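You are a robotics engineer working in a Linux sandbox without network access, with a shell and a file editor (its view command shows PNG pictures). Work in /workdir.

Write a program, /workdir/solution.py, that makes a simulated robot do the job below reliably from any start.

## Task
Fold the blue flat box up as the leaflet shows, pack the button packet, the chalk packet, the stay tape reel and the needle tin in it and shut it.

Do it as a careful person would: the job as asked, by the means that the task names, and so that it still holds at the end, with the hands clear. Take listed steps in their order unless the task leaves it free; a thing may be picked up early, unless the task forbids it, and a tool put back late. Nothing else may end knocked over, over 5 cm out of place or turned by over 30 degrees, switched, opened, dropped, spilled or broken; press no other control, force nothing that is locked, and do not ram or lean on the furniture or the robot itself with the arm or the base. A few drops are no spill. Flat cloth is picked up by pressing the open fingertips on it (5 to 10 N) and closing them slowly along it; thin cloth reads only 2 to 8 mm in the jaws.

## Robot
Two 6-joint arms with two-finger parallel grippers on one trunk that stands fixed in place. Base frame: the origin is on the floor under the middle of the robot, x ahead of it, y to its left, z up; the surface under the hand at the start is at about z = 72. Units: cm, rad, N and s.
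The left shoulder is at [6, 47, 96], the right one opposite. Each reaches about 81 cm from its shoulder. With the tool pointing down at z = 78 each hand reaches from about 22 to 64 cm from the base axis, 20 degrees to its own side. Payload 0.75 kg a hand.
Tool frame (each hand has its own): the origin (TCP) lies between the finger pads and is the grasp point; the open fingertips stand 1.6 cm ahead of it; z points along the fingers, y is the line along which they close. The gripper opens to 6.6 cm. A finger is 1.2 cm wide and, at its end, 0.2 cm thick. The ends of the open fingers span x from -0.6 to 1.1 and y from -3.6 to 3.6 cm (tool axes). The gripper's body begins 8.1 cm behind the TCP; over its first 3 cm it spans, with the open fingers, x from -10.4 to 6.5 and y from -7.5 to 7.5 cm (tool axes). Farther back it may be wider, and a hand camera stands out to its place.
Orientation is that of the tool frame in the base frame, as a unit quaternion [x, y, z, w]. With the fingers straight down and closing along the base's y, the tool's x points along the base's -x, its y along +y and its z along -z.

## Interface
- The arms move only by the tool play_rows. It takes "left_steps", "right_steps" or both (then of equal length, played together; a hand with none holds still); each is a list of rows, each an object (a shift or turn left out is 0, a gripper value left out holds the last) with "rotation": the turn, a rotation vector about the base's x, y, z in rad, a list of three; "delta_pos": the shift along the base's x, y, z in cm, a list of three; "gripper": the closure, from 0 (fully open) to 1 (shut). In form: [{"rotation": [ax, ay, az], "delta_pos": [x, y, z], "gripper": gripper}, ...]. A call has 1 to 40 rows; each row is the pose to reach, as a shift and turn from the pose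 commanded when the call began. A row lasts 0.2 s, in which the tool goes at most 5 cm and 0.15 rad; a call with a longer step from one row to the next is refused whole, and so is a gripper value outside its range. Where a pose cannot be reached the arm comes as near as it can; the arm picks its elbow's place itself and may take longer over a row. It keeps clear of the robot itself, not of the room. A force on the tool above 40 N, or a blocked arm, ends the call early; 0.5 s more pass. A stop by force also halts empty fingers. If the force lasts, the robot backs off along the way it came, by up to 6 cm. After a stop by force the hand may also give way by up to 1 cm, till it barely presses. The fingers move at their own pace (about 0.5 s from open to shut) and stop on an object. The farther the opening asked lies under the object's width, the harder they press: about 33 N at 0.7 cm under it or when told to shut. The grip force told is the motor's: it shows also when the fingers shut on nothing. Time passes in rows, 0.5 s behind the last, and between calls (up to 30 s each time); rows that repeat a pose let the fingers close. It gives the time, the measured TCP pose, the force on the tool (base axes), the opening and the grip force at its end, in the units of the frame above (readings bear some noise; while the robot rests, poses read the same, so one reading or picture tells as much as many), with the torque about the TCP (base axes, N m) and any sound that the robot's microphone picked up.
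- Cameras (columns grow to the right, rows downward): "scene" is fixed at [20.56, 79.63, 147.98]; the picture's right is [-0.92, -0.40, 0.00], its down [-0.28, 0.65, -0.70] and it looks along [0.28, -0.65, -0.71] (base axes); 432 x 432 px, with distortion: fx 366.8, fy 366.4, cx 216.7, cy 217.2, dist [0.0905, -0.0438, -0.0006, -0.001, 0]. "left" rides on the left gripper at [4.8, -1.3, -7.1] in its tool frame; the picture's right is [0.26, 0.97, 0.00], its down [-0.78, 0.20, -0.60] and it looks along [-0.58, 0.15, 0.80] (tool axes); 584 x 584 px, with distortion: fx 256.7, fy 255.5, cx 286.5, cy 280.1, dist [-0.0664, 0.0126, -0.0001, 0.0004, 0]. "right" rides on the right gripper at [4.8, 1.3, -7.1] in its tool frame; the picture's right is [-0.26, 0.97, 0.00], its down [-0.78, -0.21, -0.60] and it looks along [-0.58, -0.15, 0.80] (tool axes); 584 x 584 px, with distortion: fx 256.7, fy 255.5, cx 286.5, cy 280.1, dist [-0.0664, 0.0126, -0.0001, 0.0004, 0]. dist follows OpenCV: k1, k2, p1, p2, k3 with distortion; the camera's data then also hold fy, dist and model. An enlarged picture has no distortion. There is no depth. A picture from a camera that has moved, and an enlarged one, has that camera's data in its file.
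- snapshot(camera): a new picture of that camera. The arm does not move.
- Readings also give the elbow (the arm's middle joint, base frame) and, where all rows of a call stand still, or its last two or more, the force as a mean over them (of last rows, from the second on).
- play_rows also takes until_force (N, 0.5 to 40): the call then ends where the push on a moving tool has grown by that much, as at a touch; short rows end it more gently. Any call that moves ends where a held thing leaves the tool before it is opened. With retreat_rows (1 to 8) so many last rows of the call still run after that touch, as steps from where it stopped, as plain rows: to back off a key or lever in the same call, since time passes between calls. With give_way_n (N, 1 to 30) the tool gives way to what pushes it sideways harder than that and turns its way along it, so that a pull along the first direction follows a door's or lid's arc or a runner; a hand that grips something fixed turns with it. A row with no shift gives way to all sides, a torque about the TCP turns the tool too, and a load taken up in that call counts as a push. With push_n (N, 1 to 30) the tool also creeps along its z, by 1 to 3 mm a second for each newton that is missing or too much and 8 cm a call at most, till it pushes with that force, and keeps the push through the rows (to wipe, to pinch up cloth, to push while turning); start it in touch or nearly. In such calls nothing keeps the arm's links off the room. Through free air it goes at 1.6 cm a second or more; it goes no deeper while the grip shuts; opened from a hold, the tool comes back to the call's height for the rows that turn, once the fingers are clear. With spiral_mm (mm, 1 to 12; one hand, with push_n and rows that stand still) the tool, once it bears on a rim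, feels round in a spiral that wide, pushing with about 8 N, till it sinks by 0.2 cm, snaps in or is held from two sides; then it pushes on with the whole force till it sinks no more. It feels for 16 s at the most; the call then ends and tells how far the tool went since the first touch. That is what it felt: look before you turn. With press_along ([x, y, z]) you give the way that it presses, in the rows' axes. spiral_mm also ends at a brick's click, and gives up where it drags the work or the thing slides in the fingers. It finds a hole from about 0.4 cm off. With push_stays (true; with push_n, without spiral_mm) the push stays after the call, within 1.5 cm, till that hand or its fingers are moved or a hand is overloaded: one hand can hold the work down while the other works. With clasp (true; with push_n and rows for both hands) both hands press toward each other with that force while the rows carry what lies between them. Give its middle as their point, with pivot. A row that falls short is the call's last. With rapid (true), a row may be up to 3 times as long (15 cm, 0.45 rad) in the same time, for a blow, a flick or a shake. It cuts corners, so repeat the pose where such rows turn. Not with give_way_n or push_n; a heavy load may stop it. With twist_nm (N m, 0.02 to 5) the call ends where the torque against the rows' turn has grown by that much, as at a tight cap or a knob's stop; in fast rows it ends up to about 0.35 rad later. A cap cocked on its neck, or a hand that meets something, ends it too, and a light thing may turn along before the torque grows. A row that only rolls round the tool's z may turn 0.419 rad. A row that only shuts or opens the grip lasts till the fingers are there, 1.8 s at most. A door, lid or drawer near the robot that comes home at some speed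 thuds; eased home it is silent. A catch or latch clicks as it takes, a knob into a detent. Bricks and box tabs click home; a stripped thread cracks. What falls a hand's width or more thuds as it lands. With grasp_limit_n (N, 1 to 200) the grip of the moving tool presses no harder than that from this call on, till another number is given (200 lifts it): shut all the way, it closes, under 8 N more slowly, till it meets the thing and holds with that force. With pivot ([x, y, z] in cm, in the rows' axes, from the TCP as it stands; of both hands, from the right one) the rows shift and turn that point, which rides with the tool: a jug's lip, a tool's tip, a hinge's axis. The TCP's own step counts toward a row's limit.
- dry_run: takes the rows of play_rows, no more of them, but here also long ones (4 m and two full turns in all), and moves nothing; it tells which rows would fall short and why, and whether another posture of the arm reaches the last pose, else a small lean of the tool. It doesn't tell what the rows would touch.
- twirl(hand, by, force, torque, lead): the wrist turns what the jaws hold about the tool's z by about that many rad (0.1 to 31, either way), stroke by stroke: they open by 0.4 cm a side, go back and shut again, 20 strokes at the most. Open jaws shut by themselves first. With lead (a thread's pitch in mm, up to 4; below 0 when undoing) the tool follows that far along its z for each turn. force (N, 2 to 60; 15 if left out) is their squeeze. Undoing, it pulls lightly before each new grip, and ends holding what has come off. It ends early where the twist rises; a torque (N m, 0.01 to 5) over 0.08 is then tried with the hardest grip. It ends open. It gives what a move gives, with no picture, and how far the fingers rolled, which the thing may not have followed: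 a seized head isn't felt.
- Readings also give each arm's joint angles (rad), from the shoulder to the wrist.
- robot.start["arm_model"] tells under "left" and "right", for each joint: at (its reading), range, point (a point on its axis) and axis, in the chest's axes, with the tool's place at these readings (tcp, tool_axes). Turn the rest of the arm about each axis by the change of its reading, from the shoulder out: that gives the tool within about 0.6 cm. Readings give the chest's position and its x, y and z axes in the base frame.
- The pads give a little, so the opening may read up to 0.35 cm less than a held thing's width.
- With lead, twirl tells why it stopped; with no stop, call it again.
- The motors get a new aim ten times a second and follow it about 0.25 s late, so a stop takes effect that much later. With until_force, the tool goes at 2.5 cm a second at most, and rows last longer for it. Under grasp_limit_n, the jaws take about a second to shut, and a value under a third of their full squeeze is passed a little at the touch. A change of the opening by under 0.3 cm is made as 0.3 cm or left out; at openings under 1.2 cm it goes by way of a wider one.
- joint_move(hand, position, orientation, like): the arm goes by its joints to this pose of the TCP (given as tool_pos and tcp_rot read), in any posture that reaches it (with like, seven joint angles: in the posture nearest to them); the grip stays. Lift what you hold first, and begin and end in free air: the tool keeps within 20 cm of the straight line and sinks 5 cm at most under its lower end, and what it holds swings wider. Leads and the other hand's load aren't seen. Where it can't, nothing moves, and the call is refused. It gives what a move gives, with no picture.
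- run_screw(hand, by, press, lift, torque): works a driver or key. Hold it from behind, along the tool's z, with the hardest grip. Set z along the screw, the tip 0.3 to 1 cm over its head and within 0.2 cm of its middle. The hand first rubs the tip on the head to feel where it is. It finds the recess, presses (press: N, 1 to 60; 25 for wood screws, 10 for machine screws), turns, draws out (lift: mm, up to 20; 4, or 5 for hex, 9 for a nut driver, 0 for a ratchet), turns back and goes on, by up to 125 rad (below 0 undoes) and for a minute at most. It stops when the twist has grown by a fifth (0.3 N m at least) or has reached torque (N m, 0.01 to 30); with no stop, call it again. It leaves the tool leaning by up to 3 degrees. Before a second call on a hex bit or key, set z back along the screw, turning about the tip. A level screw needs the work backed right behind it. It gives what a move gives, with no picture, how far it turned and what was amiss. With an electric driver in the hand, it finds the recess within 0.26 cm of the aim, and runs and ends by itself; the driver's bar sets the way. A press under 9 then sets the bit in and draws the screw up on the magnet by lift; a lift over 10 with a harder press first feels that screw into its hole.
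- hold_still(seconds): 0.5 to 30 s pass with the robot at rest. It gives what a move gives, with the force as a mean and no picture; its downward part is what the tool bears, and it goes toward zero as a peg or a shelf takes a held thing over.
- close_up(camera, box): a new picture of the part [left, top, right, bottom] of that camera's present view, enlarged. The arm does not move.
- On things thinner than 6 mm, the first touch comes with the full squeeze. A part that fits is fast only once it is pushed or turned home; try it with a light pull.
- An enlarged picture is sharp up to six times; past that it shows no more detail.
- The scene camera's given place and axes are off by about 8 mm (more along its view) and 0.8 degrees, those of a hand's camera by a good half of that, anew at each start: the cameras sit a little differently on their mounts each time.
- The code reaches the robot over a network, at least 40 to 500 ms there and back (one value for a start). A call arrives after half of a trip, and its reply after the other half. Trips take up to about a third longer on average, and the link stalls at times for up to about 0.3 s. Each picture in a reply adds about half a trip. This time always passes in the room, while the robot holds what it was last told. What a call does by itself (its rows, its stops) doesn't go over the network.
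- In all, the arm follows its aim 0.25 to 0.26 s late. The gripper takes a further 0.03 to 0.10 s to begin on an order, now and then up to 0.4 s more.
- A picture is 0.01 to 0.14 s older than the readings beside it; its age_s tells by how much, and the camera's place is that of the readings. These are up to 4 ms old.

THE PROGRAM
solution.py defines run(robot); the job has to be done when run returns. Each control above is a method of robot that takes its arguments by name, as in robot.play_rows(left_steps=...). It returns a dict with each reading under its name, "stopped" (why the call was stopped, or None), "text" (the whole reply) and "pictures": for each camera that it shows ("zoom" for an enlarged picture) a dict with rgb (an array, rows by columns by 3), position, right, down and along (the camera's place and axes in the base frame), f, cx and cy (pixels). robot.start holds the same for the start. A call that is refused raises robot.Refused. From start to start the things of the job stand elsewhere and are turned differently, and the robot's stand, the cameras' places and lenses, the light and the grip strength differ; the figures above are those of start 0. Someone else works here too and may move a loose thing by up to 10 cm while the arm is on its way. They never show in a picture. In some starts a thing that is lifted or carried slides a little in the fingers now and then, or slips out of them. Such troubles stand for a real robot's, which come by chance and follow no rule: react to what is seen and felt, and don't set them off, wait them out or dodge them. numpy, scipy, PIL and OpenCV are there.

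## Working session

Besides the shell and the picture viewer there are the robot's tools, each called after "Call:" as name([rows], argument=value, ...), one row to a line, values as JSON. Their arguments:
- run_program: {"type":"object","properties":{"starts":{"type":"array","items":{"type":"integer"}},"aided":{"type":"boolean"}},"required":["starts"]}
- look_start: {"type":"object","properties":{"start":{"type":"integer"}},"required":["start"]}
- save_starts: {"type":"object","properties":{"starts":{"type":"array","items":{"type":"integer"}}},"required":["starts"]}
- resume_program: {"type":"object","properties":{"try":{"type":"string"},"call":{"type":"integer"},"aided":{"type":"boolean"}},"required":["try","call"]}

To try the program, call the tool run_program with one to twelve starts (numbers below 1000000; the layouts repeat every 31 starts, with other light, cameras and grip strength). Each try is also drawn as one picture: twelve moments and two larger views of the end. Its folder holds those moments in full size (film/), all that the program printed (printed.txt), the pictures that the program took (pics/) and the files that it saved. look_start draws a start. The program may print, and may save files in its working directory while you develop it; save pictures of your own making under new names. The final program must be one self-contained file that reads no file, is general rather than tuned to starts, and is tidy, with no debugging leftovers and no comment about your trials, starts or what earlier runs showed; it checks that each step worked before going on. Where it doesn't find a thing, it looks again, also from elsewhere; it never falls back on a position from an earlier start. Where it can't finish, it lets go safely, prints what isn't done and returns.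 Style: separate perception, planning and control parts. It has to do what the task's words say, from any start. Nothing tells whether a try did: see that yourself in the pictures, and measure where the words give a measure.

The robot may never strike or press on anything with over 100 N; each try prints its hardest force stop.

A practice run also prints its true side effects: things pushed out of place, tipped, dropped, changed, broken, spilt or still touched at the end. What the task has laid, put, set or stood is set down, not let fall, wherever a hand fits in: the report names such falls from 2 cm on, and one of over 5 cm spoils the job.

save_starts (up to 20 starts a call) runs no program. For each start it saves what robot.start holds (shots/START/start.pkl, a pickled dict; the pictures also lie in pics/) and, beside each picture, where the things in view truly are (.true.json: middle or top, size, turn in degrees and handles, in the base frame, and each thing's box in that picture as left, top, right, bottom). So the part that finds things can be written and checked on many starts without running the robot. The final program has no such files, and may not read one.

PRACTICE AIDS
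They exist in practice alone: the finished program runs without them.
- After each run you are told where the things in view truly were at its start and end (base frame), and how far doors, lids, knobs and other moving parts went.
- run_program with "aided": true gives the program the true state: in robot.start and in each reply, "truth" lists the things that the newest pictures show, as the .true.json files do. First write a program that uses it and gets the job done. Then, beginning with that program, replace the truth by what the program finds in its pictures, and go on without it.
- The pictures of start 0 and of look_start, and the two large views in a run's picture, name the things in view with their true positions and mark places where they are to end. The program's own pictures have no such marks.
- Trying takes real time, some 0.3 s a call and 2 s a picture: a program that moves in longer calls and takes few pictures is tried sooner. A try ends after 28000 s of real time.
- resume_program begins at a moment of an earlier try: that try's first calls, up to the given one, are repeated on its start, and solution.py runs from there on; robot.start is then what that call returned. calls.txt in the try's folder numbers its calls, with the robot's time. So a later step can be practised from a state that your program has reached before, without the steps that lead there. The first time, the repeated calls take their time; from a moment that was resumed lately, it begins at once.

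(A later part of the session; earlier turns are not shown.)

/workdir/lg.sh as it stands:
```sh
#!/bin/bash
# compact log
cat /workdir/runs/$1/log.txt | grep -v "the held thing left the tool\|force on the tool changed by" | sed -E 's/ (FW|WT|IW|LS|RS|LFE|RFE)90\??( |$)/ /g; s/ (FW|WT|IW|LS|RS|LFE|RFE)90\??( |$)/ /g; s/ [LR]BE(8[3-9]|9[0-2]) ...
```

Call:
run_program(starts=[71,74,63,64], aided=true)

```text
start 71: the program ran to its end; ended at 2753 s after 1172 calls; force stops 1, the hardest at 50 N; side effects: none; picture: runs/082_start71/film.png
truly, at the start (base frame, cm): blue flat box middle [50.0, 28.4, 72.1], turned 4.0 degrees; button packet middle [41.4, -10.0, 73.6], turned 4.0 degrees; blue flat box inside top [50.0, 28.5, 72.3], turned 4.0 degrees; chalk packet middle [49.4, -0.9, 73.6], turned 4.0 degrees; stay tape reel middle [50.0, -9.5, 73.6], turned 4.0 degrees; needle tin middle [40.8, -1.4, 73.6], turned 4.0 degrees; trimmings board middle [45.4, -5.5, 72.4], turned 4.0 degrees; blue flat box left front ear middle [39.3, 17.5, 72.1], turned to -0.0 degrees (shut 90.0, open 0.0); blue flat box left side middle [38.6, 27.5, 72.1], turned to 0.0 degrees (shut 90.0, open 0.0); blue flat box inner wall middle [51.2, 13.3, 72.1], turned to 0.0 degrees (shut 90.0, open 0.0); blue flat box wall top middle [51.0, 15.9, 72.1], turned to -0.0 degrees (shut 90.0, open 0.0); blue flat box front wall middle [50.8, 18.6, 72.1], turned to -0.0 degrees (shut 90.0, open 0.0); blue flat box left back ear middle [37.8, 37.2, 72.1], turned to 0.0 degrees (shut 90.0, open 0.0); blue flat box back wall middle [49.3, 38.1, 72.1], turned to -0.0 degrees (shut 90.0, open 0.0); blue flat box right front ear middle [62.3, 19.3, 72.1], turned to -0.0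 degrees (shut 90.0, open 0.0)
truly, at the end (base frame, cm): blue flat box middle [26.7, 28.0, 72.1], turned -179.0 degrees; blue flat box inside top [26.8, 27.9, 72.3], turned -179.0 degrees; blue flat box wall top middle [26.6, 35.1, 76.8], turned to 94.3 degrees (shut 90.0, open 0.0); blue flat box front wall middle [26.6, 35.5, 74.5], turned to 89.4 degrees (shut 90.0, open 0.0); blue flat box left front ear middle [32.8, 35.3, 74.5], turned to 89.6 degrees (shut 90.0, open 0.0); blue flat box inner wall middle [26.6, 34.7, 74.5], turned to 84.8 degrees (shut 90.0, open 0.0); blue flat box lid flap middle [26.6, 34.3, 74.4], turned to 84.9 degrees (shut 90.0, open 0.0); blue flat box lid middle [26.8, 27.3, 76.6], turned to 94.7 degrees (shut 90.0, open 0.0); blue flat box left side middle [35.9, 28.3, 74.5], turned to 89.8 degrees (shut 90.0, open 0.0); blue flat box left lid wing middle [35.4, 27.8, 74.8], turned to 91.3 degrees (shut 90.0, open 0.0); blue flat box right lid wing middle [18.0, 27.3, 74.8], turned to 87.8 degrees (shut 90.0, open 0.0); blue flat box right side middle [17.6, 27.8, 74.5], turned to 89.8 degrees (shut 90.0, open 0.0); blue flat box left back ear middle [33.4, 21.1, 74.5], turned to 89.4 degrees (shut 90.0, open 0.0); blue flat box back wall middle [26.9, 20.5, 74.5], turned to 87.5 degrees (shut 90.0, open 0.0)
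truly, parts that move: blue flat box left front ear turns from 90 (shut) to 0 (open) degrees: -0 at the start, -9 to 149.1 on the way, 89.6 at the end; blue flat box left side turns from 90 (shut) to 0 (open) degrees: 0 at the start, 0 to 140.5 on the way, 89.8 at the end; blue flat box inner wall turns from 90 (shut) to 0 (open) degrees: 0 at the start, 0 to 105.2 on the way, 84.8 at the end; blue flat box wall top turns from 90 (shut) to 0 (open) degrees: -0 at the start, -0 to 101.3 on the way, 94.3 at the end; blue flat box front wall turns from 90 (shut) to 0 (open) degrees: -0 at the start, -0 to 90.9 on the way, 89.4 at the end; blue flat box left back ear turns from 90 (shut) to 0 (open) degrees: 0 at the start, -9.3 to 152.3 on the way, 89.4 at the end; blue flat box back wall turns from 90 (shut) to 0 (open) degrees: -0 at the start, -1.5 to 90.9 on the way, 87.5 at the end; blue flat box right front ear turns from 90 (shut) to 0 (open) degrees: -0 at the start, -9.6 to 148.1 on the way, 89.6 at the end

start 74: the program ran to its end; ended at 1160 s after 617 calls; force stops 2, the hardest at 45 N; side effects: none; picture: runs/082_start74/film.png
truly, at the start (base frame, cm): blue flat box middle [27.1, 32.8, 72.1], turned -71.0 degrees; button packet middle [26.9, 8.6, 73.6], turned -101.0 degrees; blue flat box inside top [27.3, 32.9, 72.3], turned -71.0 degrees; chalk packet middle [33.7, -1.4, 73.6], turned -101.0 degrees; stay tape reel middle [25.3, 0.2, 73.6], turned -101.0 degrees; needle tin middle [35.3, 7.0, 73.6], turned -101.0 degrees; trimmings board middle [30.3, 3.6, 72.4], turned -101.0 degrees; blue flat box right front ear middle [21.5, 18.7, 72.1], turned to -0.0 degrees (shut 90.0, open 0.0); blue flat box right side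 middle [31.0, 22.0, 72.1], turned to 0.0 degrees (shut 90.0, open 0.0); blue flat box back wall middle [36.3, 36.1, 72.1], turned to -0.0 degrees (shut 90.0, open 0.0); blue flat box right back ear middle [40.1, 25.2, 72.1], turned to 0.0 degrees (shut 90.0, open 0.0); blue flat box left back ear middle [32.5, 46.9, 72.1], turned to 0.0 degrees (shut 90.0, open 0.0); blue flat box left side middle [23.3, 43.7, 72.1], turned to 0.0 degrees (shut 90.0, open 0.0); blue flat box lid middle [45.1, 39.2, 72.1], turned to -0.0 degrees (shut 90.0, open 0.0); blue flat box front wall middle [17.9, 29.6, 72.1], turned to -0.0 degrees (shut 90.0, open 0.0); blue flat box left lid wing middle [41.9, 49.2, 72.1], turned to 0.0 degrees (shut 90.0, open 0.0)
truly, at the end (base frame, cm): blue flat box middle [47.7, 53.8, 72.2], turned 153.0 degrees; button packet middle [26.9, 8.6, 73.6], turned -101.0 degrees; blue flat box inside top [47.6, 53.6, 72.3], turned 153.0 degrees; chalk packet middle [33.7, -1.4, 73.6], turned -101.0 degrees; stay tape reel middle [25.3, 0.2, 73.6], turned -101.0 degrees; needle tin middle [35.3, 7.0, 73.6], turned -101.0 degrees; blue flat box left side middle [56.0, 49.4, 74.5], turned to 84.7 degrees (shut 90.0, open 0.0); blue flat box left back ear middle [50.4, 44.3, 74.7], turned to 88.4 degrees (shut 90.0, open 0.0); blue flat box left front ear middle [56.7, 57.1, 74.8], turned to 88.2 degrees (shut 90.0, open 0.0); blue flat box inner wall middle [51.8, 61.6, 76.6], turned to 65.0 degrees (shut 90.0, open 0.0); blue flat box back wall middle [43.2, 45.1, 72.2], turned to -0.2 degrees (shut 90.0, open 0.0); blue flat box wall top middle [52.8, 63.5, 75.5], turned to 55.2 degrees (shut 90.0, open 0.0); blue flat box front wall middle [52.0,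 62.0, 73.7], turned to 39.6 degrees (shut 90.0, open 0.0); blue flat box right back ear middle [38.4, 50.5, 74.7], turned to 87.0 degrees (shut 90.0, open 0.0); blue flat box left lid wing middle [48.1, 31.8, 72.2], turned to 0.3 degrees (shut 90.0, open 0.0); blue flat box right front ear middle [45.3, 63.1, 74.8], turned to 88.1 degrees (shut 90.0, open 0.0)
truly, parts that move: blue flat box right front ear turns from 90 (shut) to 0 (open) degrees: -0 at the start, -9.1 to 148.9 on the way, 88.1 at the end; blue flat box right side turns from 90 (shut) to 0 (open) degrees: 0 at the start, 0 to 140.5 on the way, 84.7 at the end; blue flat box back wall turns from 90 (shut) to 0 (open) degrees: -0 at the start, -2.6 to 3.4 on the way, -0.2 at the end; blue flat box right back ear turns from 90 (shut) to 0 (open) degrees: 0 at the start, -9.4 to 150.5 on the way, 87 at the end; blue flat box left back ear turns from 90 (shut) to 0 (open) degrees: 0 at the start, -9.3 to 153.5 on the way, 88.4 at the end; blue flat box left side turns from 90 (shut) to 0 (open) degrees: 0 at the start, 0 to 140.5 on the way, 84.7 at the end; blue flat box lid turns from 90 (shut) to 0 (open) degrees: -0 at the start, -1.6 to 0.2 on the way, 0.2 at the end; blue flat box front wall turns from 90 (shut) to 0 (open) degrees: -0 at the start, -0 to 90.6 on the way, 39.6 at the end

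start 63: the program ran to its end; ended at 2675 s after 1135 calls; force stops 0; side effects: none; picture: runs/082_start63/film.png
truly, at the start (base frame, cm): blue flat box middle [29.0, 11.5, 72.1], turned -90.0 degrees; button packet middle [34.9, -15.9, 73.6], turned -68.0 degrees; blue flat box inside top [29.2, 11.5, 72.3], turned -90.0 degrees; chalk packet middle [46.1, -20.7, 73.6], turned -68.0 degrees; stay tape reel middle [38.1, -23.9, 73.6], turned -68.0 degrees; needle tin middle [42.9, -12.7, 73.6], turned -68.0 degrees; trimmings board middle [40.5, -18.3, 72.4], turned -68.0 degrees; blue flat box back wall middle [38.8, 11.6, 72.1], turned to -0.0 degrees (shut 90.0, open 0.0); blue flat box left side middle [28.9, 23.1, 72.1], turned to 0.0 degrees (shut 90.0, open 0.0); blue flat box left back ear middle [38.7, 23.1, 72.1], turned to 0.0 degrees (shut 90.0, open 0.0); blue flat box right side middle [29.0, 0.0, 72.1], turned to 0.0 degrees (shut 90.0, open 0.0); blue flat box right back ear middle [38.7, 0.1, 72.1], turned to 0.0 degrees (shut 90.0, open 0.0); blue flat box front wall middle [19.2, 11.5, 72.1], turned to -0.0 degrees (shut 90.0, open 0.0); blue flat box lid middle [48.0, 11.6, 72.1], turned to -0.0 degrees (shut 90.0, open 0.0); blue flat box wall top middle [16.5, 11.5, 72.1], turned to -0.0 degrees (shut 90.0, open 0.0); blue flat box left lid wing middle [48.3, 22.1, 72.1], turned to 0.0 degrees (shut 90.0, open 0.0)
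truly, at the end (base frame, cm): blue flat box middle [33.2, -3.5, 72.1], turned -12.0 degrees; button packet middle [28.7, -5.1, 73.1], turned 80.0 degrees; blue flat box inside top [33.2, -3.3, 72.3], turned -12.0 degrees; chalk packet middle [37.9, -1.3, 73.1], turned -100.0 degrees; stay tape reel middle [29.9, 0.4, 73.1], turned -78.0 degrees; needle tin middle [36.5, -6.6, 73.1], turned -80.0 degrees; blue flat box lid flap middle [36.0, 10.3, 90.0], turned to 63.3 degrees (shut 90.0, open 0.0); blue flat box right lid wing middle [44.2, 5.9, 83.0], turned to 83.4 degrees (shut 90.0, open 0.0); blue flat box lid middle [35.8, 9.2, 82.1], turned to 21.6 degrees (shut 90.0, open 0.0); blue flat box left lid wing middle [26.5, 9.6, 83.0], turned to 75.7 degrees (shut 90.0, open 0.0); blue flat box right back ear middle [41.0, 2.1, 74.5], turned to 89.9 degrees (shut 90.0, open 0.0); blue flat box back wall middle [35.0, 5.3, 73.9], turned to 48.0 degrees (shut 90.0, open 0.0); blue flat box right side middle [42.2, -5.4, 74.5], turned to 89.1 degrees (shut 90.0, open 0.0); blue flat box left back ear middle [28.2, 4.7, 74.5], turned to 89.8 degrees (shut 90.0, open 0.0); blue flat box wall top middle [31.7, -10.5, 76.9], turned to 87.0 degrees (shut 90.0, open 0.0); blue flat box right front ear middle [37.9, -11.7, 74.5], turned to 89.6 degrees (shut 90.0, open 0.0)
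truly, parts that move: blue flat box back wall turns from 90 (shut) to 0 (open) degrees: -0 at the start, -1.4 to 91.2 on the way, 48 at the end; blue flat box left side turns from 90 (shut) to 0 (open) degrees: 0 at the start, 0 to 141 on the way, 89 at the end; blue flat box left back ear turns from 90 (shut) to 0 (open) degrees: 0 at the start, -10.5 to 150.2 on the way, 89.8 at the end; blue flat box right side turns from 90 (shut) to 0 (open) degrees: 0 at the start, 0 to 140.6 on the way, 89.1 at the end; blue flat box right back ear turns from 90 (shut) to 0 (open) degrees: 0 at the start, -9.6 to 150.4 on the way, 89.9 at the end; blue flat box front wall turns from 90 (shut) to 0 (open) degrees: -0 at the start, -0 to 90.8 on the way, 89.4 at the end; blue flat box lid turns from 90 (shut) to 0 (open) degrees: -0 at the start, -1.3 to 42.1 on the way, 21.6 at the end; blue flat box wall top turns from 90 (shut) to 0 (open) degrees: -0 at the start, -0 to 97 on the way, 87 at the end

start 64: the program ran to its end; ended at 2789 s after 1309 calls; force stops 1, the hardest at 48 N; side effects: none; picture: runs/082_start64/film.png
truly, at the start (base frame, cm): blue flat box middle [41.8, 26.8, 72.1], turned -20.0 degrees; button packet middle [40.3, -6.9, 73.6], turned -167.0 degrees; blue flat box inside top [41.8, 26.9, 72.3], turned -20.0 degrees; chalk packet middle [33.9, -17.3, 73.6], turned -167.0 degrees; stay tape reel middle [31.9, -8.9, 73.6], turned -167.0 degrees; needle tin middle [42.3, -15.3, 73.6], turned -167.0 degrees; trimmings board middle [37.1, -12.1, 72.4], turned -167.0 degrees; blue flat box inner wall middle [36.6, 12.6, 72.1], turned to 0.0 degrees (shut 90.0, open 0.0); blue flat box wall top middle [37.5, 15.0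, 72.1], turned to -0.0 degrees (shut 90.0, open 0.0); blue flat box front wall middle [38.4, 17.6, 72.1], turned to -0.0 degrees (shut 90.0, open 0.0); blue flat box left front ear middle [27.6, 21.3, 72.1], turned to -0.0 degrees (shut 90.0, open 0.0); blue flat box right front ear middle [49.2, 13.5, 72.1], turned to -0.0 degrees (shut 90.0, open 0.0); blue flat box left side middle [30.9, 30.7, 72.1], turned to 0.0 degrees (shut 90.0, open 0.0); blue flat box right side middle [52.6, 22.9, 72.1], turned to 0.0 degrees (shut 90.0, open 0.0); blue flat box back wall middle [45.1, 36.0, 72.1], turned to -0.0 degrees (shut 90.0, open 0.0); blue flat box left back ear middle [34.2, 39.8, 72.1], turned to 0.0 degrees (shut 90.0, open 0.0)
truly, at the end (base frame, cm): blue flat box middle [34.3, 1.1, 72.1], turned 1.0 degrees; button packet middle [30.1, -1.6, 73.1], turned -89.0 degrees; blue flat box inside top [34.3, 1.2, 72.3], turned 1.0 degrees; chalk packet middle [38.2, -1.6, 73.1], turned 88.0 degrees; stay tape reel middle [38.3, 4.0, 73.1], turned -166.0 degrees; needle tin middle [30.4, 4.2, 73.1], turned -165.0 degrees; blue flat box lid flap middle [34.1, 15.1, 89.9], turned to 64.7 degrees (shut 90.0, open 0.0); blue flat box left lid wing middle [25.0, 12.4, 83.0], turned to 76.1 degrees (shut 90.0, open 0.0); blue flat box lid middle [34.1, 14.0, 82.1], turned to 21.5 degrees (shut 90.0, open 0.0); blue flat box right lid wing middle [43.3, 12.6, 83.0], turned to 76.0 degrees (shut 90.0, open 0.0); blue flat box left back ear middle [27.6, 8.2, 74.5], turned to 86.8 degrees (shut 90.0, open 0.0); blue flat box back wall middle [34.2, 10.1, 73.9], turned to 48.0 degrees (shut 90.0, open 0.0); blue flat box right back ear middle [40.7, 8.2, 74.5], turned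 to 90.1 degrees (shut 90.0, open 0.0); blue flat box left side middle [25.1, 1.0, 74.5], turned to 89.0 degrees (shut 90.0, open 0.0); blue flat box wall top middle [34.3, -6.0, 76.9], turned to 87.1 degrees (shut 90.0, open 0.0); blue flat box right side middle [43.5, 1.2, 74.5], turned to 89.0 degrees (shut 90.0, open 0.0)
truly, parts that move: blue flat box inner wall turns from 90 (shut) to 0 (open) degrees: 0 at the start, 0 to 107.9 on the way, 92 at the end; blue flat box wall top turns from 90 (shut) to 0 (open) degrees: -0 at the start, -0 to 98.6 on the way, 87.1 at the end; blue flat box front wall turns from 90 (shut) to 0 (open) degrees: -0 at the start, -0 to 93.6 on the way, 89.4 at the end; blue flat box left front ear turns from 90 (shut) to 0 (open) degrees: -0 at the start, -8.5 to 149.3 on the way, 89.6 at the end; blue flat box right front ear turns from 90 (shut) to 0 (open) degrees: -0 at the start, -8.6 to 149.5 on the way, 89.6 at the end; blue flat box left side turns from 90 (shut) to 0 (open) degrees: 0 at the start, 0 to 140.2 on the way, 89 at the end; blue flat box right side turns from 90 (shut) to 0 (open) degrees: 0 at the start, 0 to 140.3 on the way, 89 at the end; blue flat box back wall turns from 90 (shut) to 0 (open) degrees: -0 at the start, -1.3 to 91.3 on the way, 48 at the end
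```

```bash
cd /workdir; for r in 082_start63; do ./lg.sh $r 150 | grep -v " spot " | awk '/pinch WT/{p=1} 1' | grep -v "^m0[0-9]" | grep -v "desce\|glide/leave\|settl" | cut -c1-150 | sed -n '1,200p' | grep -n "" | sed -n '5,110p'; done
```

```text
5:m10 #248 pinch LFE e(1,0.99) v2:0.94 (43.9,37.7,-107)[-0.1,-0.2,0] LS82 LFE82 RS87/84 
6:m11 #272 pinch RFE e(0,0.99) v2:0.93 (45.0,37.0,-113)[-0.1,-0.1,0] LS82 LFE81 RS84 RFE82 
7:m12 #296 pinch >(35,36,-161) e(1,1.0) v2:0.96 (34.6,36.0,-162)[-0.1,-0.2,-0] LS82 LFE82 RS85 RFE82 RBE88/85
8:m13 #313 pinch LBE e(0,0.72) v2:0.91 (35.1,37.2,-167)[-0.1,-0.1,0] LS80 LFE84 LBE82 RS84 RFE84 
9:m14 #334 pinch LBE e(0,0.93) v2:0.93 (35.5,38.1,-171)[-0.1,-0.1,-1] LS78 LFE85/82 RS85 RFE84 
10:m15 #353 pinch >(42,32,157) e(0,0.61) v2:0.94 (41.7,31.7,157)[-0.1,-0.2,0] LS78 LFE81 RS85 RFE82 
11:m16 #370 pinch LS e(0,0.62) v2:0.91 (42.0,31.7,157)[-0.1,-0.1,-1] LS86 LFE84 RS84 RFE85 
12:m17 #390 pinch FW e(4,0.54) v2:0.91 (41.6,31.7,155)[-0.1,-0.2,-0] FW52 LS84 LFE86 RS84 RFE86 RBE89/85
13:  #420 l glide/take tip [  0.13 -10.39   3.9 ] el 52 B [0.06 0.22]0 F [-0. -1.  1.] M [ 0.  -0.1  0. ] w 2.04 | FW=51 WT=1
14:  #421 l play/take tip [  0.12 -10.36   3.85] el 52 B [0.06 0.22]0 F [2. 1. 3.] M [-0.1 -0.  -0.1] w 0.21 | FW=51 WT=1
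15:  #422 l play/lead tip [ -0.04 -10.21   3.81] el 78 B [-0.15  0.45]0 F [-3. -1.  5.] M [ 0.3 -0.  -0. ] w 0.23 | FW=49 WT=24
16:  #423 l play/lead tip [-0.05 -9.84  4.03] el 74 B [-0.15  0.45]0 F [-1. -1.  3.] M [ 0.2 -0.2  0.1] w 0.23 | FW=54 WT=48
17:  #424 l play/lead tip [-0.1  -9.65  4.29] el 48 B [-0.21  0.1 ]0 F [ 2. -0.  6.] M [ 0.1 -0.1  0.1] w 0.22 | FW=59 WT=68
18:  #425 l play/lead tip [-0.05 -9.84  4.01] el 27 B [-0.25  0.19]0 F [ 1. -2.  7.] M [ 0.1 -0.   0.1] w 0.22 | FW=54 WT=94
19:  #427 l play/lead tip [ 0.68 -9.52  3.34] el 81 B [0.56 1.77]2 F [ 1.  0. -2.] M [0.  0.2 0.1] w 0.21 | FW=36 WT=62
20:  #428 l pinch/perfo tip [ 0.65 -9.56  3.37] el 81 B [0.56 1.77]0 F [-2. -0. -2.] M [ 0. -0.  0.] w 2.21 | FW=41 WT=56
21:m18 #415 pinch WT e(1,0.84) v2:0.85 (40.5,30.5,156)[-0.1,-0.2,-0] FW43 WT55 LS84 LFE87 RS84 RFE87 RBE87/85
22:  #440 l glide/take tip [ -0.03 -10.29   6.42] el 82 B [-0.01  0.17]0 F [-1.  0.  2.] M [-0.  -0.1 -0. ] w 2.04 | FW=41 WT=56 IW=2
23:  #441 l play/take tip [  0.02 -10.43   6.28] el 82 B [0.17 0.26]0 F [-4. -1.  3.] M [ 0.  -0.2 -0.1] w 0.18 | FW=39 WT=58 IW=2
24:  #442 l play/lead tip [ 0.47 -7.57  6.81] el 49 B [ 0.51 -0.03]0 F [ 4. -1.  2.] M [ 0.1  0.1 -0.1] w 0.18 | FW=62 WT=66 IW=2
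25:  #443 l play/lead tip [-0.16 -4.58  5.89] el 17 B [0.01 0.62]0 F [ 4. -2.  3.] M [ 0.2  0.  -0.1] w 0.18 | FW=79 WT=77 IW=6
26:  #444 l press/lead tip [-0.13 -4.58  5.78] el 17 B [0.01 0.62]0 F [ 3. -2.  3.] M [ 0.1 -0.  -0. ] w 0.18 | FW=80 WT=77 IW=6
27:  #445 l press/lead tip [-0.13 -4.58  5.72] el 16 B [0.01 0.62]0 F [ 4. -2.  5.] M [ 0.   0.  -0.1] w 0.18 | FW=79 WT=78 IW=6
28:  #446 l press/lead tip [-0.15 -4.58  5.66] el 16 B [0.01 0.62]0 F [ 4. -2.  7.] M [-0.1 -0.  -0. ] w 0.18 | FW=79 WT=79 IW=6
29:  #447 l press/lead tip [ 0.05 -4.67  5.55] el 16 B [0.19 0.7 ]0 F [ 0. -2. 10.] M [-0.2  0.  -0.3] w 0.19 | FW=77 WT=83 IW=6
30:  #448 l play/roll tip [ 0.3  -4.22  4.11] el 22 B [0.28 0.74]0 F [-1.  0.  7.] M [-0.3  0.   0.1] w 1.46 | FW=76 WT=95 IW=10
31:  #449 l play/roll tip [ 0.31 -3.57  3.88] el 45 B [0.28 0.74]0 F [0. 1. 8.] M [-0.3 -0.1  0.1] w 2.58 | FW=76 WT=95 IW=10
32:  #450 l play/roll tip [-0.06 -2.98  4.27] el 70 B [0.02 0.84]0 F [ 0. -0. 10.] M [-0.3 -0.2  0.1] w 2.97 | FW=76 WT=95 IW=11
33:  #451 l play/roll tip [-0.07 -2.91  5.1 ] el 78 B [0.02 0.84]0 F [ 5. -2. 13.] M [-0.3 -0.1  0. ] w 2.89 | FW=77 WT=93 IW=14
34:  #452 l play/roll tip [-0.18 -3.44  4.73] el 82 B [-0.07  1.79]0 F [ 2.  4. 14.] M [ 0.1 -0.1  0.1] w 0.0 | FW=77 WT=93 IW=14
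35:  #453 l play/roll tip [-0.52 -4.24  4.7 ] el 61 B [-0.47  0.96]0 F [ 1.  5. 15.] M [ 0.  -0.1 -0.1] w 0.0 | FW=77 WT=91 IW=17
36:  #454 l play/roll tip [-0.44 -5.33  5.02] el 64 B [-0.42  1.09]0 F [-7.  3. 12.] M [ 0.  -0.   0.1] w 2.74 | FW=79 WT=81 IW=35
37:  #455 l play/roll tip [ 0.37 -7.07  4.7 ] el 74 B [0.34 0.87]0 F [-5.  2.  8.] M [ 0.2 -0.1  0.1] w 6.15 | FW=83 WT=80 IW=44
38:  #456 l play/roll tip [ 0.68 -7.23  3.7 ] el 87 B [0.6  0.77]0 F [3. 1. 8.] M [0.2 0.  0.1] w 6.17 | FW=83 WT=82 IW=41
39:  #457 l play/roll tip [ 0.36 -6.5   2.75] el 84 B [0.45 0.38]0 F [3. 2. 4.] M [ 0.1 -0.1  0. ] w 4.84 | FW=87 WT=91 IW=39
40:  #458 l play/roll tip [-0.21 -6.8   2.34] el 88 B [ 0.13 -0.64]0 F [ 2. -0.  6.] M [ 0.  -0.1 -0. ] w 3.23 | FW=88 WT=97 IW=40
41:  #460 l play/roll tip [-0.15 -6.38  1.42] el 90 B [ 0.2  -0.06]0 F [ 0. -1.  3.] M [ 0.1 -0.1 -0. ] w 2.76 | FW=89 WT=97 IW=55
42:  #461 l play/clamp tip [-0.21 -6.46  1.4 ] el 89 B [0.17 0.26]0 F [1. 1. 9.] M [ 0.4 -0.1  0.2] w 1.96 | FW=89 WT=88 IW=74
43:  #462 l play/clamp tip [-0.23 -6.85  1.38] el 81 B [0.21 0.16]1 F [ 5.  3. 13.] M [-0.1  0.1  0.1] w 1.2 | FW=89 WT=71 IW=103
44:  #463 l play/clamp tip [-0.27 -7.03  1.22] el 86 B [0.21 0.16]0 F [ 1.  3. 16.] M [ 0.3 -0.2  0. ] w 0.86 | FW=90 WT=78 IW=103
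45:   ! 464 play_rows  ['heard: click, click']
46:  #464 l play/clamp tip [-0.28 -7.09  1.12] el 82 B [0.21 0.16]0 F [-2.  2. 12.] M [ 1.  -0.2 -0. ] w 0.93 | FW=90 WT=81 IW=100
47:  #465 l clamp/roll tip [ 1.2  -7.1   0.52] el 86 B [0.39 0.24]0 F [-4.  1. -3.] M [-0.   0.1  0. ] w 2.84 | FW=90 WT=80 IW=98
48:m19 #435 roll IW e(1,0.59) v2:0.90 (40.0,30.5,157)[-0.0,-0.1,0] WT90/80 IW90/98 RBE88/85
49:m20 #472 press WT e(1,1.0) v2:0.84 (39.8,30.5,157)[-0.0,-0.1,0] LS90 LBE87/84 RBE88/85
50:m21 #490 pry LLW e(0,0.47) v2:0.86 (39.1,31.1,156)[-0.0,-0.2,-1] LS90 LLW14 
51:m22 #516 pry LLW e(0,0.67) v2:0.92 (38.2,32.0,154)[-0.2,-0.2,-0] LS90 LLW38 
52:m23 #542 pry FLAP e(1,0.92) v2:0.94 (38.7,33.3,153)[-0.0,-0.1,-0] FLAP15? LLW39? 
53:m24 #566 pry FLAP e(1,0.99) v2:0.89 (39.3,34.5,153)[0.0,-0.1,0] FLAP47/43 LLW39 
54:m25 #592 pinch FLAP e(2,0.43) v2:0.94 (39.5,35.1,153)[-0.1,-0.1,-0] FLAP65 LBE82 LLW39 
55:m26 #611 pinch >(53,39,105) e(1,0.56) glance 0.15 v2:0.87 (52.9,39.1,105)[-0.1,-0.2,-0] FLAP66? LLW39 
56:  #633 l glide/take tip [-10.55  20.29   1.06] el 61 B [-0.14  0.14]0 F [-1. -0.  2.] M [ 0.1 -0.  -0.1] w 2.43 | LLW=37
57:  #634 l play/take tip [-9.73 20.26  1.75] el 60 B [-0.14  0.14]0 F [-6. -3.  7.] M [ 0.3 -0.2  0.2] w 0.19 | LLW=59
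58:  #635 l play/lead tip [-8.83 20.28  2.02] el 89 B [-0.14  0.14]0 F [-3. -0.  8.] M [-0.2 -0.2 -0. ] w 0.19 | LLW=88
59:  #636 l play/lead tip [-7.77 20.22  1.83] el 62 B [-0.14  0.14]0 F [-1. -0.  6.] M [-0.  -0.2 -0.1] w 0.18 | LLW=118
60:  #637 l play/lead tip [-7.27 20.17  1.35] el 39 B [-0.14  0.14]0 F [-0. -1.  6.] M [ 0.  -0.1 -0. ] w 0.18 | LLW=141
61:  #638 l play/lead tip [-5.97 20.3   0.83] el 49 B [ 0.51 -0.14]0 F [-3. -1.  3.] M [-0.   0.2 -0. ] w 1.29 | LLW=124
62:  #639 l press/lead tip [-5.97 20.3   0.83] el 50 B [ 0.51 -0.14]0 F [-1. -1.  7.] M [ 0.   0.1 -0. ] w 1.3 | LLW=124
63:  #641 l play/lead tip [-7.02 20.36  0.99] el 40 B [0.56 0.05]0 F [-0. -0.  0.] M [-0.  0. -0.] w 0.39 | LLW=132
64:  #642 l play/lead tip [-8.   20.45  1.77] el 86 B [0.44 0.39]2 F [4. 2. 2.] M [-0.  0. -0.] w 0.18 | LLW=92
65:  #643 l pinch/perfo tip [-7.97 20.41  1.76] el 86 B [0.44 0.39]0 F [2. 2. 0.] M [-0.1  0.  -0. ] w 2.18 | LLW=76
66:m27 #628 pinch LLW e(2,0.57) v2:0.92 (52.4,39.6,104)[-0.0,-0.1,0] FLAP65 LLW76 
67:  #656 l glide/take tip [-9.41 20.04  1.66] el 77 B [-0.13  0.  ]0 F [-1. -0.  2.] M [ 0. -0.  0.] w 1.95 | LLW=75
68:  #657 l play/take tip [-9.32 20.05  1.63] el 77 B [-0.2   0.12]0 F [-5. -1. 10.] M [ 0.3 -0.   0.1] w 0.18 | LLW=76
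69:  #658 l play/lead tip [-8.2  20.19  1.59] el 69 B [-0.52  0.1 ]0 F [-2. -2.  6.] M [ 0.1  0.  -0.1] w 0.18 | LLW=111
70:  #659 l play/lead tip [-7.49 20.16  1.09] el 39 B [-0.52  0.1 ]0 F [-1. -3.  8.] M [ 0.1 -0.  -0.1] w 0.18 | LLW=142
71:  #660 l play/lead tip [-5.99 20.43  0.83] el 50 B [0.31 0.1 ]0 F [-3. -3.  5.] M [-0.1  0.2 -0. ] w 1.29 | LLW=130
72:  #661 l press/lead tip [-5.99 20.43  0.83] el 50 B [0.31 0.1 ]0 F [-1.  0.  9.] M [ 0.   0.1 -0. ] w 1.3 | LLW=130
73:  #663 l play/lead tip [-6.98 20.43  0.75] el 39 B [0.11 0.15]0 F [2. 1. 7.] M [-0.3 -0.1  0.2] w 0.19 | LLW=140
74:  #664 l play/lead tip [-8.16 20.5   1.2 ] el 86 B [0.3  0.51]1 F [4. 1. 2.] M [ 0. -0. -0.] w 0.18 | LLW=93
75:  #665 l pinch/perfo tip [-8.14 20.46  1.2 ] el 86 B [0.3  0.51]0 F [2. 2. 1.] M [ 0.   0.  -0.1] w 2.18 | LLW=80
76:m28 #650 pinch LLW e(0,0.54) v2:0.92 (51.8,39.9,103)[-0.0,-0.1,-0] FLAP65 LLW81 
77:  #677 l glide/take tip [-8.97 20.49  1.43] el 81 B [-0.13  0.01]0 F [-0. -0.  2.] M [ 0.1 -0.1 -0. ] w 2.04 | LLW=80
78:  #678 l play/take tip [-8.93 20.5   1.4 ] el 81 B [-0.13  0.01]0 F [-0.  2.  6.] M [-0.3 -0.  -0. ] w 0.18 | LLW=81
79:  #679 l play/lead tip [-8.2  20.2   1.31] el 69 B [ 0.04 -0.13]0 F [-0. -1.  3.] M [ 0.2  0.  -0.1] w 0.18 | LLW=111
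80:  #680 l play/lead tip [-7.64 20.07  1.02] el 39 B [ 0.23 -0.18]0 F [-1. -0.  2.] M [ 0.1 -0.2  0. ] w 0.18 | LLW=140
81:  #681 l play/lead tip [-6.18 20.12  0.82] el 49 B [ 1.08 -0.48]0 F [-3. -2.  3.] M [-0.   0.1 -0.1] w 1.24 | LLW=123
82:  #682 l press/lead tip [-6.16 20.12  0.81] el 49 B [ 1.08 -0.48]0 F [-2. -1.  6.] M [-0.1  0.1  0. ] w 1.24 | LLW=122
83:  #683 l press/lead tip [-6.16 20.12  0.79] el 49 B [ 1.08 -0.48]0 F [ 1.  2. 14.] M [ 0.1 -0.1  0. ] w 1.23 | LLW=123
84:  #684 l press/lead tip [-6.16 20.12  0.81] el 48 B [ 1.08 -0.48]0 F [ 3.  0. 12.] M [ 0.  -0.1  0.1] w 1.25 | LLW=123
85:  #685 l press/lead tip [-6.15 20.12  0.81] el 49 B [ 1.08 -0.48]0 F [-2.  0.  9.] M [ 0.1 -0.1  0.1] w 1.24 | LLW=123
86:  #687 l play/lead tip [-7.19 20.32  0.66] el 40 B [ 0.76 -0.1 ]0 F [0. 2. 4.] M [-0.1 -0.1  0. ] w 0.18 | LLW=139
87:  #688 l play/lead tip [-8.22 20.41  1.11] el 86 B [ 0.25 -0.08]1 F [4. 2. 2.] M [-0.  0.  0.] w 0.18 | LLW=93
88:  #689 l pinch/perfo tip [-8.23 20.27  1.08] el 86 B [ 0.25 -0.08]0 F [3. 1. 2.] M [ 0.   0.1 -0.1] w 2.18 | LLW=82
89:m29 #672 pinch LLW e(0,0.51) v2:0.93 (51.8,40.3,103)[-0.0,-0.1,-0] FLAP65 LLW83 
90:m30 #696 pry RLW e(0,0.89) v2:0.93 (51.9,40.1,104)[0.0,-0.2,0] FLAP66/63 LLW83? RLW17
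91:m31 #722 pry RLW e(0,0.99) v2:0.92 (52.1,39.8,105)[-0.1,-0.2,0] FLAP66/63 LLW83? RLW33
92:m32 #745 pry RLW e(0,0.99) v2:0.91 (51.9,39.6,105)[-0.1,-0.2,-0] FLAP66? LLW82? RLW33
93:  #770 l glide/take tip [10.33 20.36  0.97] el 43 B [-0.18  0.08]0 F [ 2. -0.  3.] M [ 0.   0.1 -0. ] w 2.04 | RLW=32
94:  #771 l play/take tip [10.05 20.35  1.25] el 43 B [-0.18  0.08]0 F [ 3. -1.  3.] M [ 0.   0.3 -0.1] w 0.19 | RLW=41
95:  #772 l play/lead tip [ 9.15 20.64  1.86] el 78 B [0.1  0.31]0 F [-0.  0.  1.] M [0.1 0.3 0.1] w 0.19 | RLW=77
96:  #773 l play/lead tip [ 8.2  20.1   1.79] el 68 B [-0.11 -0.05]0 F [1. 1. 3.] M [-0.   0.2  0. ] w 0.19 | RLW=112
97:  #774 l play/lead tip [ 7.39 20.1   1.23] el 38 B [-0.01 -0.07]0 F [4. 0. 8.] M [ 0.2  0.  -0. ] w 0.18 | RLW=142
98:  #775 l play/lead tip [ 6.39 20.26  0.82] el 48 B [-0.42 -0.06]0 F [ 3. -2. 11.] M [ 0.  -0.4 -0. ] w 1.27 | RLW=142
99:  #776 l press/lead tip [ 6.41 20.25  0.82] el 49 B [-0.42 -0.06]0 F [-3. -0.  8.] M [ 0.1 -0.2  0.1] w 1.3 | RLW=140
100:  #778 l play/lead tip [ 7.4  19.86  0.97] el 39 B [-0.64 -0.11]1 F [ 0. -0.  1.] M [ 0.1 -0.   0. ] w 0.18 | RLW=140
101:  #779 l play/lead tip [ 8.29 20.56  1.61] el 85 B [-0.36  0.54]1 F [-2. -2. -3.] M [ 0.  -0.1 -0. ] w 0.18 | RLW=93
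102:  #780 l pinch/perfo tip [ 8.27 20.59  1.62] el 85 B [-0.36  0.54]0 F [-1. -1. -4.] M [-0.1  0.1  0. ] w 2.18 | RLW=83
103:m33 #765 pinch RLW e(1,0.64) v2:0.91 (51.5,39.3,106)[-0.1,-0.2,0] FLAP65 LLW82 RLW84
104:  #793 l glide/take tip [ 8.83 20.07  1.61] el 84 B [-0.11  0.06]0 F [1. 2. 2.] M [ 0.1 -0.   0. ] w 2.04 | RLW=83
105:  #794 l play/take tip [ 8.78 20.09  1.58] el 84 B [-0.11  0.06]0 F [2. 3. 9.] M [-0.3  0.1  0.2] w 0.18 | RLW=83
106:  #795 l play/lead tip [ 7.98 20.18  1.47] el 68 B [-0.11  0.06]0 F [ 0.  1. 11.] M [0.1 0.1 0.1] w 0.18 | RLW=112
107:  #796 l play/lead tip [ 7.67 20.36  1.05] el 38 B [-0.03  0.35]0 F [1. 1. 7.] M [-0.2  0.1 -0.2] w 0.19 | RLW=141
108:  #797 l play/lead tip [ 6.32 20.5   0.82] el 48 B [-0.78  0.25]0 F [-1. -1.  3.] M [-0.  -0.2  0. ] w 1.27 | RLW=128
109:  #798 l press/lead tip [ 6.32 20.5   0.81] el 49 B [-0.78  0.25]0 F [1. 0. 9.] M [ 0.  -0.2  0.1] w 1.27 | RLW=128
110:  #800 l play/lead tip [ 7.41 20.39  0.86] el 39 B [-0.63  0.42]1 F [0. 0. 1.] M [0.  0.  0.1] w 0.18 | RLW=140
```

```bash
cd /workdir; grep -h "^end" runs/082*/log.txt; ./lg.sh 082_start74 150 | grep -v "desce\|glide/leave\|settl\|press/lead\|/take" | awk '/pinch WT/{p=1} p' | sed -E 's/M \[[^]]*\] //' | head -64
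```

```text
end #1135 clock 2673.6 real 3534
end #1309 clock 2788.8 real 3849
end #1172 clock 2753.0 real 3831
end #617 clock 1160.3 real 1546
m15 #371 pinch WT e(1,0.53) v2:0.82 (44.9,36.1,-154)[0.1,0.2,0] FW46 WT53 LS81 LFE88 RS83 RFE87 
m16 #392 pinch >(46,52,158) e(1,0.68) v2:0.84 (45.6,51.9,158)[0.1,0.1,0] FW47 WT52 LS82 RS82 RFE88 
  #417 l play/lead tip [-0.13 -7.35  7.07] el 49 B [-0.24  0.1 ]1 F [-1. -0.  2.] w 0.18 | FW=57 WT=69 IW=3
  #418 l play/lead tip [ 0.54 -4.41  5.77] el 17 B [0.56 0.54]0 F [ 3. -0.  5.] w 0.18 | FW=78 WT=79 IW=6
  #422 l play/roll tip [ 0.78 -4.22  4.16] el 22 B [0.65 0.57]0 F [ 1.  3. 10.] w 1.43 | FW=75 WT=95 IW=10
  #423 l play/roll tip [-0.04 -3.67  3.86] el 45 B [-0.03  0.4 ]0 F [ 2. -0. 10.] w 2.81 | FW=74 WT=95 IW=11
  #424 l play/roll tip [-0.01 -3.11  4.39] el 70 B [0.02 0.53]0 F [ 2. -0. 11.] w 2.97 | FW=74 WT=95 IW=11
  #425 l play/roll tip [-0.05 -3.09  5.2 ] el 79 B [0.02 0.53]0 F [ 4.  1. 14.] w 2.89 | FW=74 WT=95 IW=11
  #426 l play/roll tip [-0.14 -3.64  4.84] el 81 B [-0.04  1.48]0 F [ 5.  4. 19.] w 0.0 | FW=75 WT=94 IW=14
  #427 l play/roll tip [-0.54 -4.32  4.8 ] el 61 B [-0.5   0.75]0 F [ 2.  4. 17.] w 0.0 | FW=75 WT=91 IW=17
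  #428 l play/roll tip [-0.42 -5.29  5.36] el 64 B [-0.3   1.05]0 F [ 0.  2. 16.] w 2.72 | FW=76 WT=87 IW=24
  #429 l play/roll tip [-0.25 -6.81  5.43] el 74 B [-0.21  1.09]0 F [-3.  2. 15.] w 6.18 | FW=78 WT=84 IW=29
  #430 l play/roll tip [-0.29 -6.94  4.18] el 88 B [-0.21  1.09]0 F [-1.  4. 20.] w 6.27 | FW=79 WT=77 IW=43
  #431 l play/roll tip [-0.22 -6.6   3.61] el 84 B [-0.19  0.77]0 F [-1.  5. 28.] w 4.85 | FW=83 WT=60 IW=68
  #432 l play/roll tip [ 1.87 -6.95  0.19] el 86 B [ 1.24 -1.13]0 F [-2. -4.  7.] w 3.4 | FW=88 WT=70 IW=80
  #433 l play/roll tip [ 0.54 -5.59  0.26] el 88 B [0.04 0.22]0 F [-2. -1.  2.] w 2.95 | FW=88 WT=69 IW=82
  #434 l play/clamp tip [ 0.26 -6.35  0.5 ] el 89 B [-0.23 -0.44]1 F [ 0.  2. -1.] w 2.64 | FW=88 WT=57 IW=97
  #435 l play/clamp tip [-0.44 -7.45  1.98] el 82 B [-0.99 -1.5 ]7 F [4. 4. 1.] w 2.58 | FW=88 WT=54 IW=101
  #436 l play/clamp tip [ 0.13 -7.31  0.8 ] el 86 B [-0.43 -1.27]2 F [-3. -4.  3.] w 2.56 | FW=88 WT=54 IW=101
  #437 l play/clamp tip [-0.09 -6.84  1.4 ] el 79 B [-0.49 -0.87]12 F [4. 3. 1.] w 2.36 | FW=89 WT=46 IW=111
  #438 l play/clamp tip [ 0.05 -7.02  0.75] el 87 B [-0.49 -0.87]2 F [-4. -3. -0.] w 2.33 | FW=89 WT=44 IW=113
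  #439 l play/clamp tip [ 0.13 -7.13  1.22] el 82 B [-0.41 -1.05]3 F [-3. -3.  4.] w 2.34 | FW=89 WT=43 IW=114
  #440 l clamp/roll tip [ 0.13 -6.41  1.76] el 87 B [-0.27 -0.34]2 F [ 2.  2. -0.] w 2.79 | FW=88 WT=54 IW=98
m17 #409 roll IW e(1,0.83) v2:0.95 (46.0,52.7,158)[0.1,0.1,0] FW52 WT56/50 IW59/65 LS85 LFE92/87 RS86 RFE90/87 
  #456 l unloa/perfo tip [-0.31 -7.68  6.55] el 10 B [-0.81 -2.65]0 F [-1. -0.  1.] w 0.0 | FW=52 WT=50 IW=65
  #457 l grip/perfo tip [-0.38 -7.7   6.62] el 10 B [-0.81 -2.65]0 F [ 0. -0.  1.] w 2.0 | FW=52 WT=50 IW=65
m18 #447 roll IW e(1,0.48) MISHAP:take/roll v2:0.95 (47.8,54.8,157)[0.0,0.1,-0] FW52 WT56/50 IW57/65 LS85 LFE92/87 RS85 RFE90/87 
  #473 l play/lead tip [ 0.94 -5.7   5.24] el 17 B [0.66 0.97]0 F [-4. -3. -0.] w 0.19 | FW=48 WT=52 IW=64
  #477 l play/roll tip [ 0.   -4.02  4.22] el 22 B [0.06 1.37]0 F [ 0. -2.  7.] w 1.45 | FW=56 WT=55 IW=66
  #478 l play/roll tip [-0.18 -3.19  3.92] el 45 B [-0.02  1.56]0 F [ 0. -2.  6.] w 2.78 | FW=56 WT=55 IW=66
  #479 l play/roll tip [-0.19 -2.71  4.38] el 70 B [0.02 1.46]0 F [1. 0. 8.] w 3.14 | FW=56 WT=55 IW=66
  #480 l play/roll tip [-0.22 -2.72  5.26] el 79 B [0.02 1.46]0 F [ 4.  3. 14.] w 3.02 | FW=56 WT=54 IW=67
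  #481 l play/roll tip [-0.27 -3.93  4.88] el 82 B [-0.    1.78]0 F [ 1.  4. 21.] w 0.0 | FW=57 WT=50 IW=71
  #482 l play/roll tip [-0.48 -4.87  4.9 ] el 60 B [-0.28  0.9 ]0 F [ 1.  4. 19.] w 0.0 | FW=57 WT=49 IW=72
  #483 l play/roll tip [-0.27 -5.7   5.53] el 63 B [0.01 1.24]0 F [ 0. -0. 18.] w 2.69 | FW=59 WT=48 IW=74
  #484 l play/roll tip [-0.01 -6.94  5.73] el 74 B [0.21 1.54]0 F [ 1.  1. 20.] w 6.13 | FW=60 WT=48 IW=74
  #485 l play/roll tip [-0.05 -7.14  4.66] el 88 B [0.21 1.54]0 F [ 4.  4. 30.] w 6.25 | FW=60 WT=48 IW=74
   ! 486 play_rows stopped in row 3 (left hand): the force on the tool passed its limit at 43 N (the readings are from after the stop); the commanded 
  #486 l play/roll tip [-0.14 -6.88  4.71] el 87 B [0.11 1.5 ]0 F [ 0. -2.  4.] w 5.67 | FW=60 WT=47 IW=74
  #487 l unloa/perfo tip [-0.16 -7.09  4.77] el 88 B [0.02 1.46]0 F [-2. -1.  2.] w 5.69 | FW=59 WT=48 IW=73
  #488 l grip/perfo tip [ 0.   -7.32  4.84] el 88 B [0.17 1.63]0 F [ 1.  2. -0.] w 6.59 | FW=57 WT=50 IW=72
m19 #465 roll IW e(1,0.57) MISHAP:play/roll v2:0.94 (46.8,53.2,160)[0.1,0.2,0] FW52 WT54/50 IW60/65 LS85 LFE92 RS86 
  #504 l unloa/perfo tip [-0.32 -7.78  6.95] el 8 B [-1.03 -3.98]0 F [-2. -1. -2.] w 0.0 | FW=52 WT=50 IW=65
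  #505 l grip/perfo tip [-0.29 -7.74  6.99] el 8 B [-1.03 -3.98]0 F [-3. -1. -2.] w 2.0 | FW=52 WT=50 IW=65
m20 #495 roll IW e(1,0.49) MISHAP:take/roll v2:0.87 (49.1,56.5,160)[0.1,0.2,-0] FW55? WT56? IW54/65 LS84 RS85 
  #521 l play/lead tip [ 1.06 -5.62  5.32] el 17 B [0.79 0.64]0 F [-4. -3.  0.] w 0.19 | FW=50 WT=52 IW=64
  #526 l play/roll tip [ 1.14 -4.85  4.25] el 22 B [0.69 0.92]0 F [ 2. -1. 11.] w 1.46 | FW=52 WT=55 IW=67
  #527 l play/roll tip [-0.73 -3.12  4.04] el 45 B [-0.76  1.99]0 F [-1. -1.  9.] w 2.55 | FW=52 WT=55 IW=67
  #528 l play/roll tip [-0.52 -2.44  4.48] el 70 B [-0.48  2.1 ]0 F [-1.  0. 11.] w 2.93 | FW=52 WT=55 IW=67
  #529 l play/roll tip [-0.58 -2.31  5.28] el 79 B [-0.48  2.1 ]0 F [-2.  1. 14.] w 3.05 | FW=52 WT=55 IW=67
  #530 l play/roll tip [-0.33 -4.02  5.  ] el 82 B [-0.26  2.38]3 F [-2.  3. 20.] w 0.0 | FW=52 WT=54 IW=69
  #531 l play/roll tip [ 0.84 -6.12  4.53] el 61 B [0.69 1.77]41 F [-5. -5. 12.] w 0.0 | FW=52 WT=48 IW=75
  #532 l play/roll tip [ 0.9  -4.95  4.58] el 64 B [0.73 4.34]49 F [ 4.  0. 13.] w 2.69 | FW=49 WT=45 IW=78
  #533 l play/roll tip [ 0.14 -6.04  4.26] el 75 B [0.24 7.77]0 F [5. 3. 2.] w 6.2 | FW=23 WT=53 IW=73
  #534 l play/roll tip [ 0.14 -6.88  3.57] el 88 B [0.24 7.77]0 F [5. 4. 1.] w 6.2 | FW=40 WT=53 IW=65
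  #535 l play/roll tip [-0.18 -6.5   3.04] el 84 B [0.24 7.77]0 F [5. 4. 2.] w 4.8 | FW=40 WT=53 IW=65
  #536 l play/roll tip [ 0.31 -6.71  1.6 ] el 87 B [0.24 7.77]0 F [-4. -4. -2.] w 3.31 | FW=40 WT=53 IW=65
  #537 l play/roll tip [ 0.08 -6.1   1.03] el 90 B [0.24 7.77]0 F [-3. -2. -2.] w 2.58 | FW=40 WT=53 IW=65
  #538 l play/clamp tip [-0.28 -6.33  1.55] el 90 B [0.24 7.77]0 F [4. 3. 1.] w 0.0 | FW=40 WT=53 IW=65
  #539 l unloa/perfo tip [ 0.06 -6.21  1.58] el 89 B [0.24 7.77]0 F [-0.  1.  0.] w 0.0 | FW=40 WT=53 IW=65
  #540 l grip/perfo tip [ 0.25 -6.17  1.56] el 89 B [0.24 7.77]0 F [3. 2. 2.] w 2.0 | FW=40 WT=53 IW=65
m21 #513 roll IW e(1,0.59) MISHAP:clamp/roll v2:0.90 (46.3,49.3,159)[0.0,0.1,-0] FW40 WT55 IW62/65 LS85 LFE86 RS85 RFE89/84 
  #556 l play/lead tip [-0.02 -6.89  5.68] el 20 B [-0.    1.08]2 F [-3. -1. -0.] w 0.18 | FW=44 WT=53 IW=62
  #557 l play/lead tip [ 0.15 -4.36  6.06] el 17 B [0.32 3.34]3 F [ 3. -0.  3.] w 0.18 | FW=46 WT=53 IW=62
```

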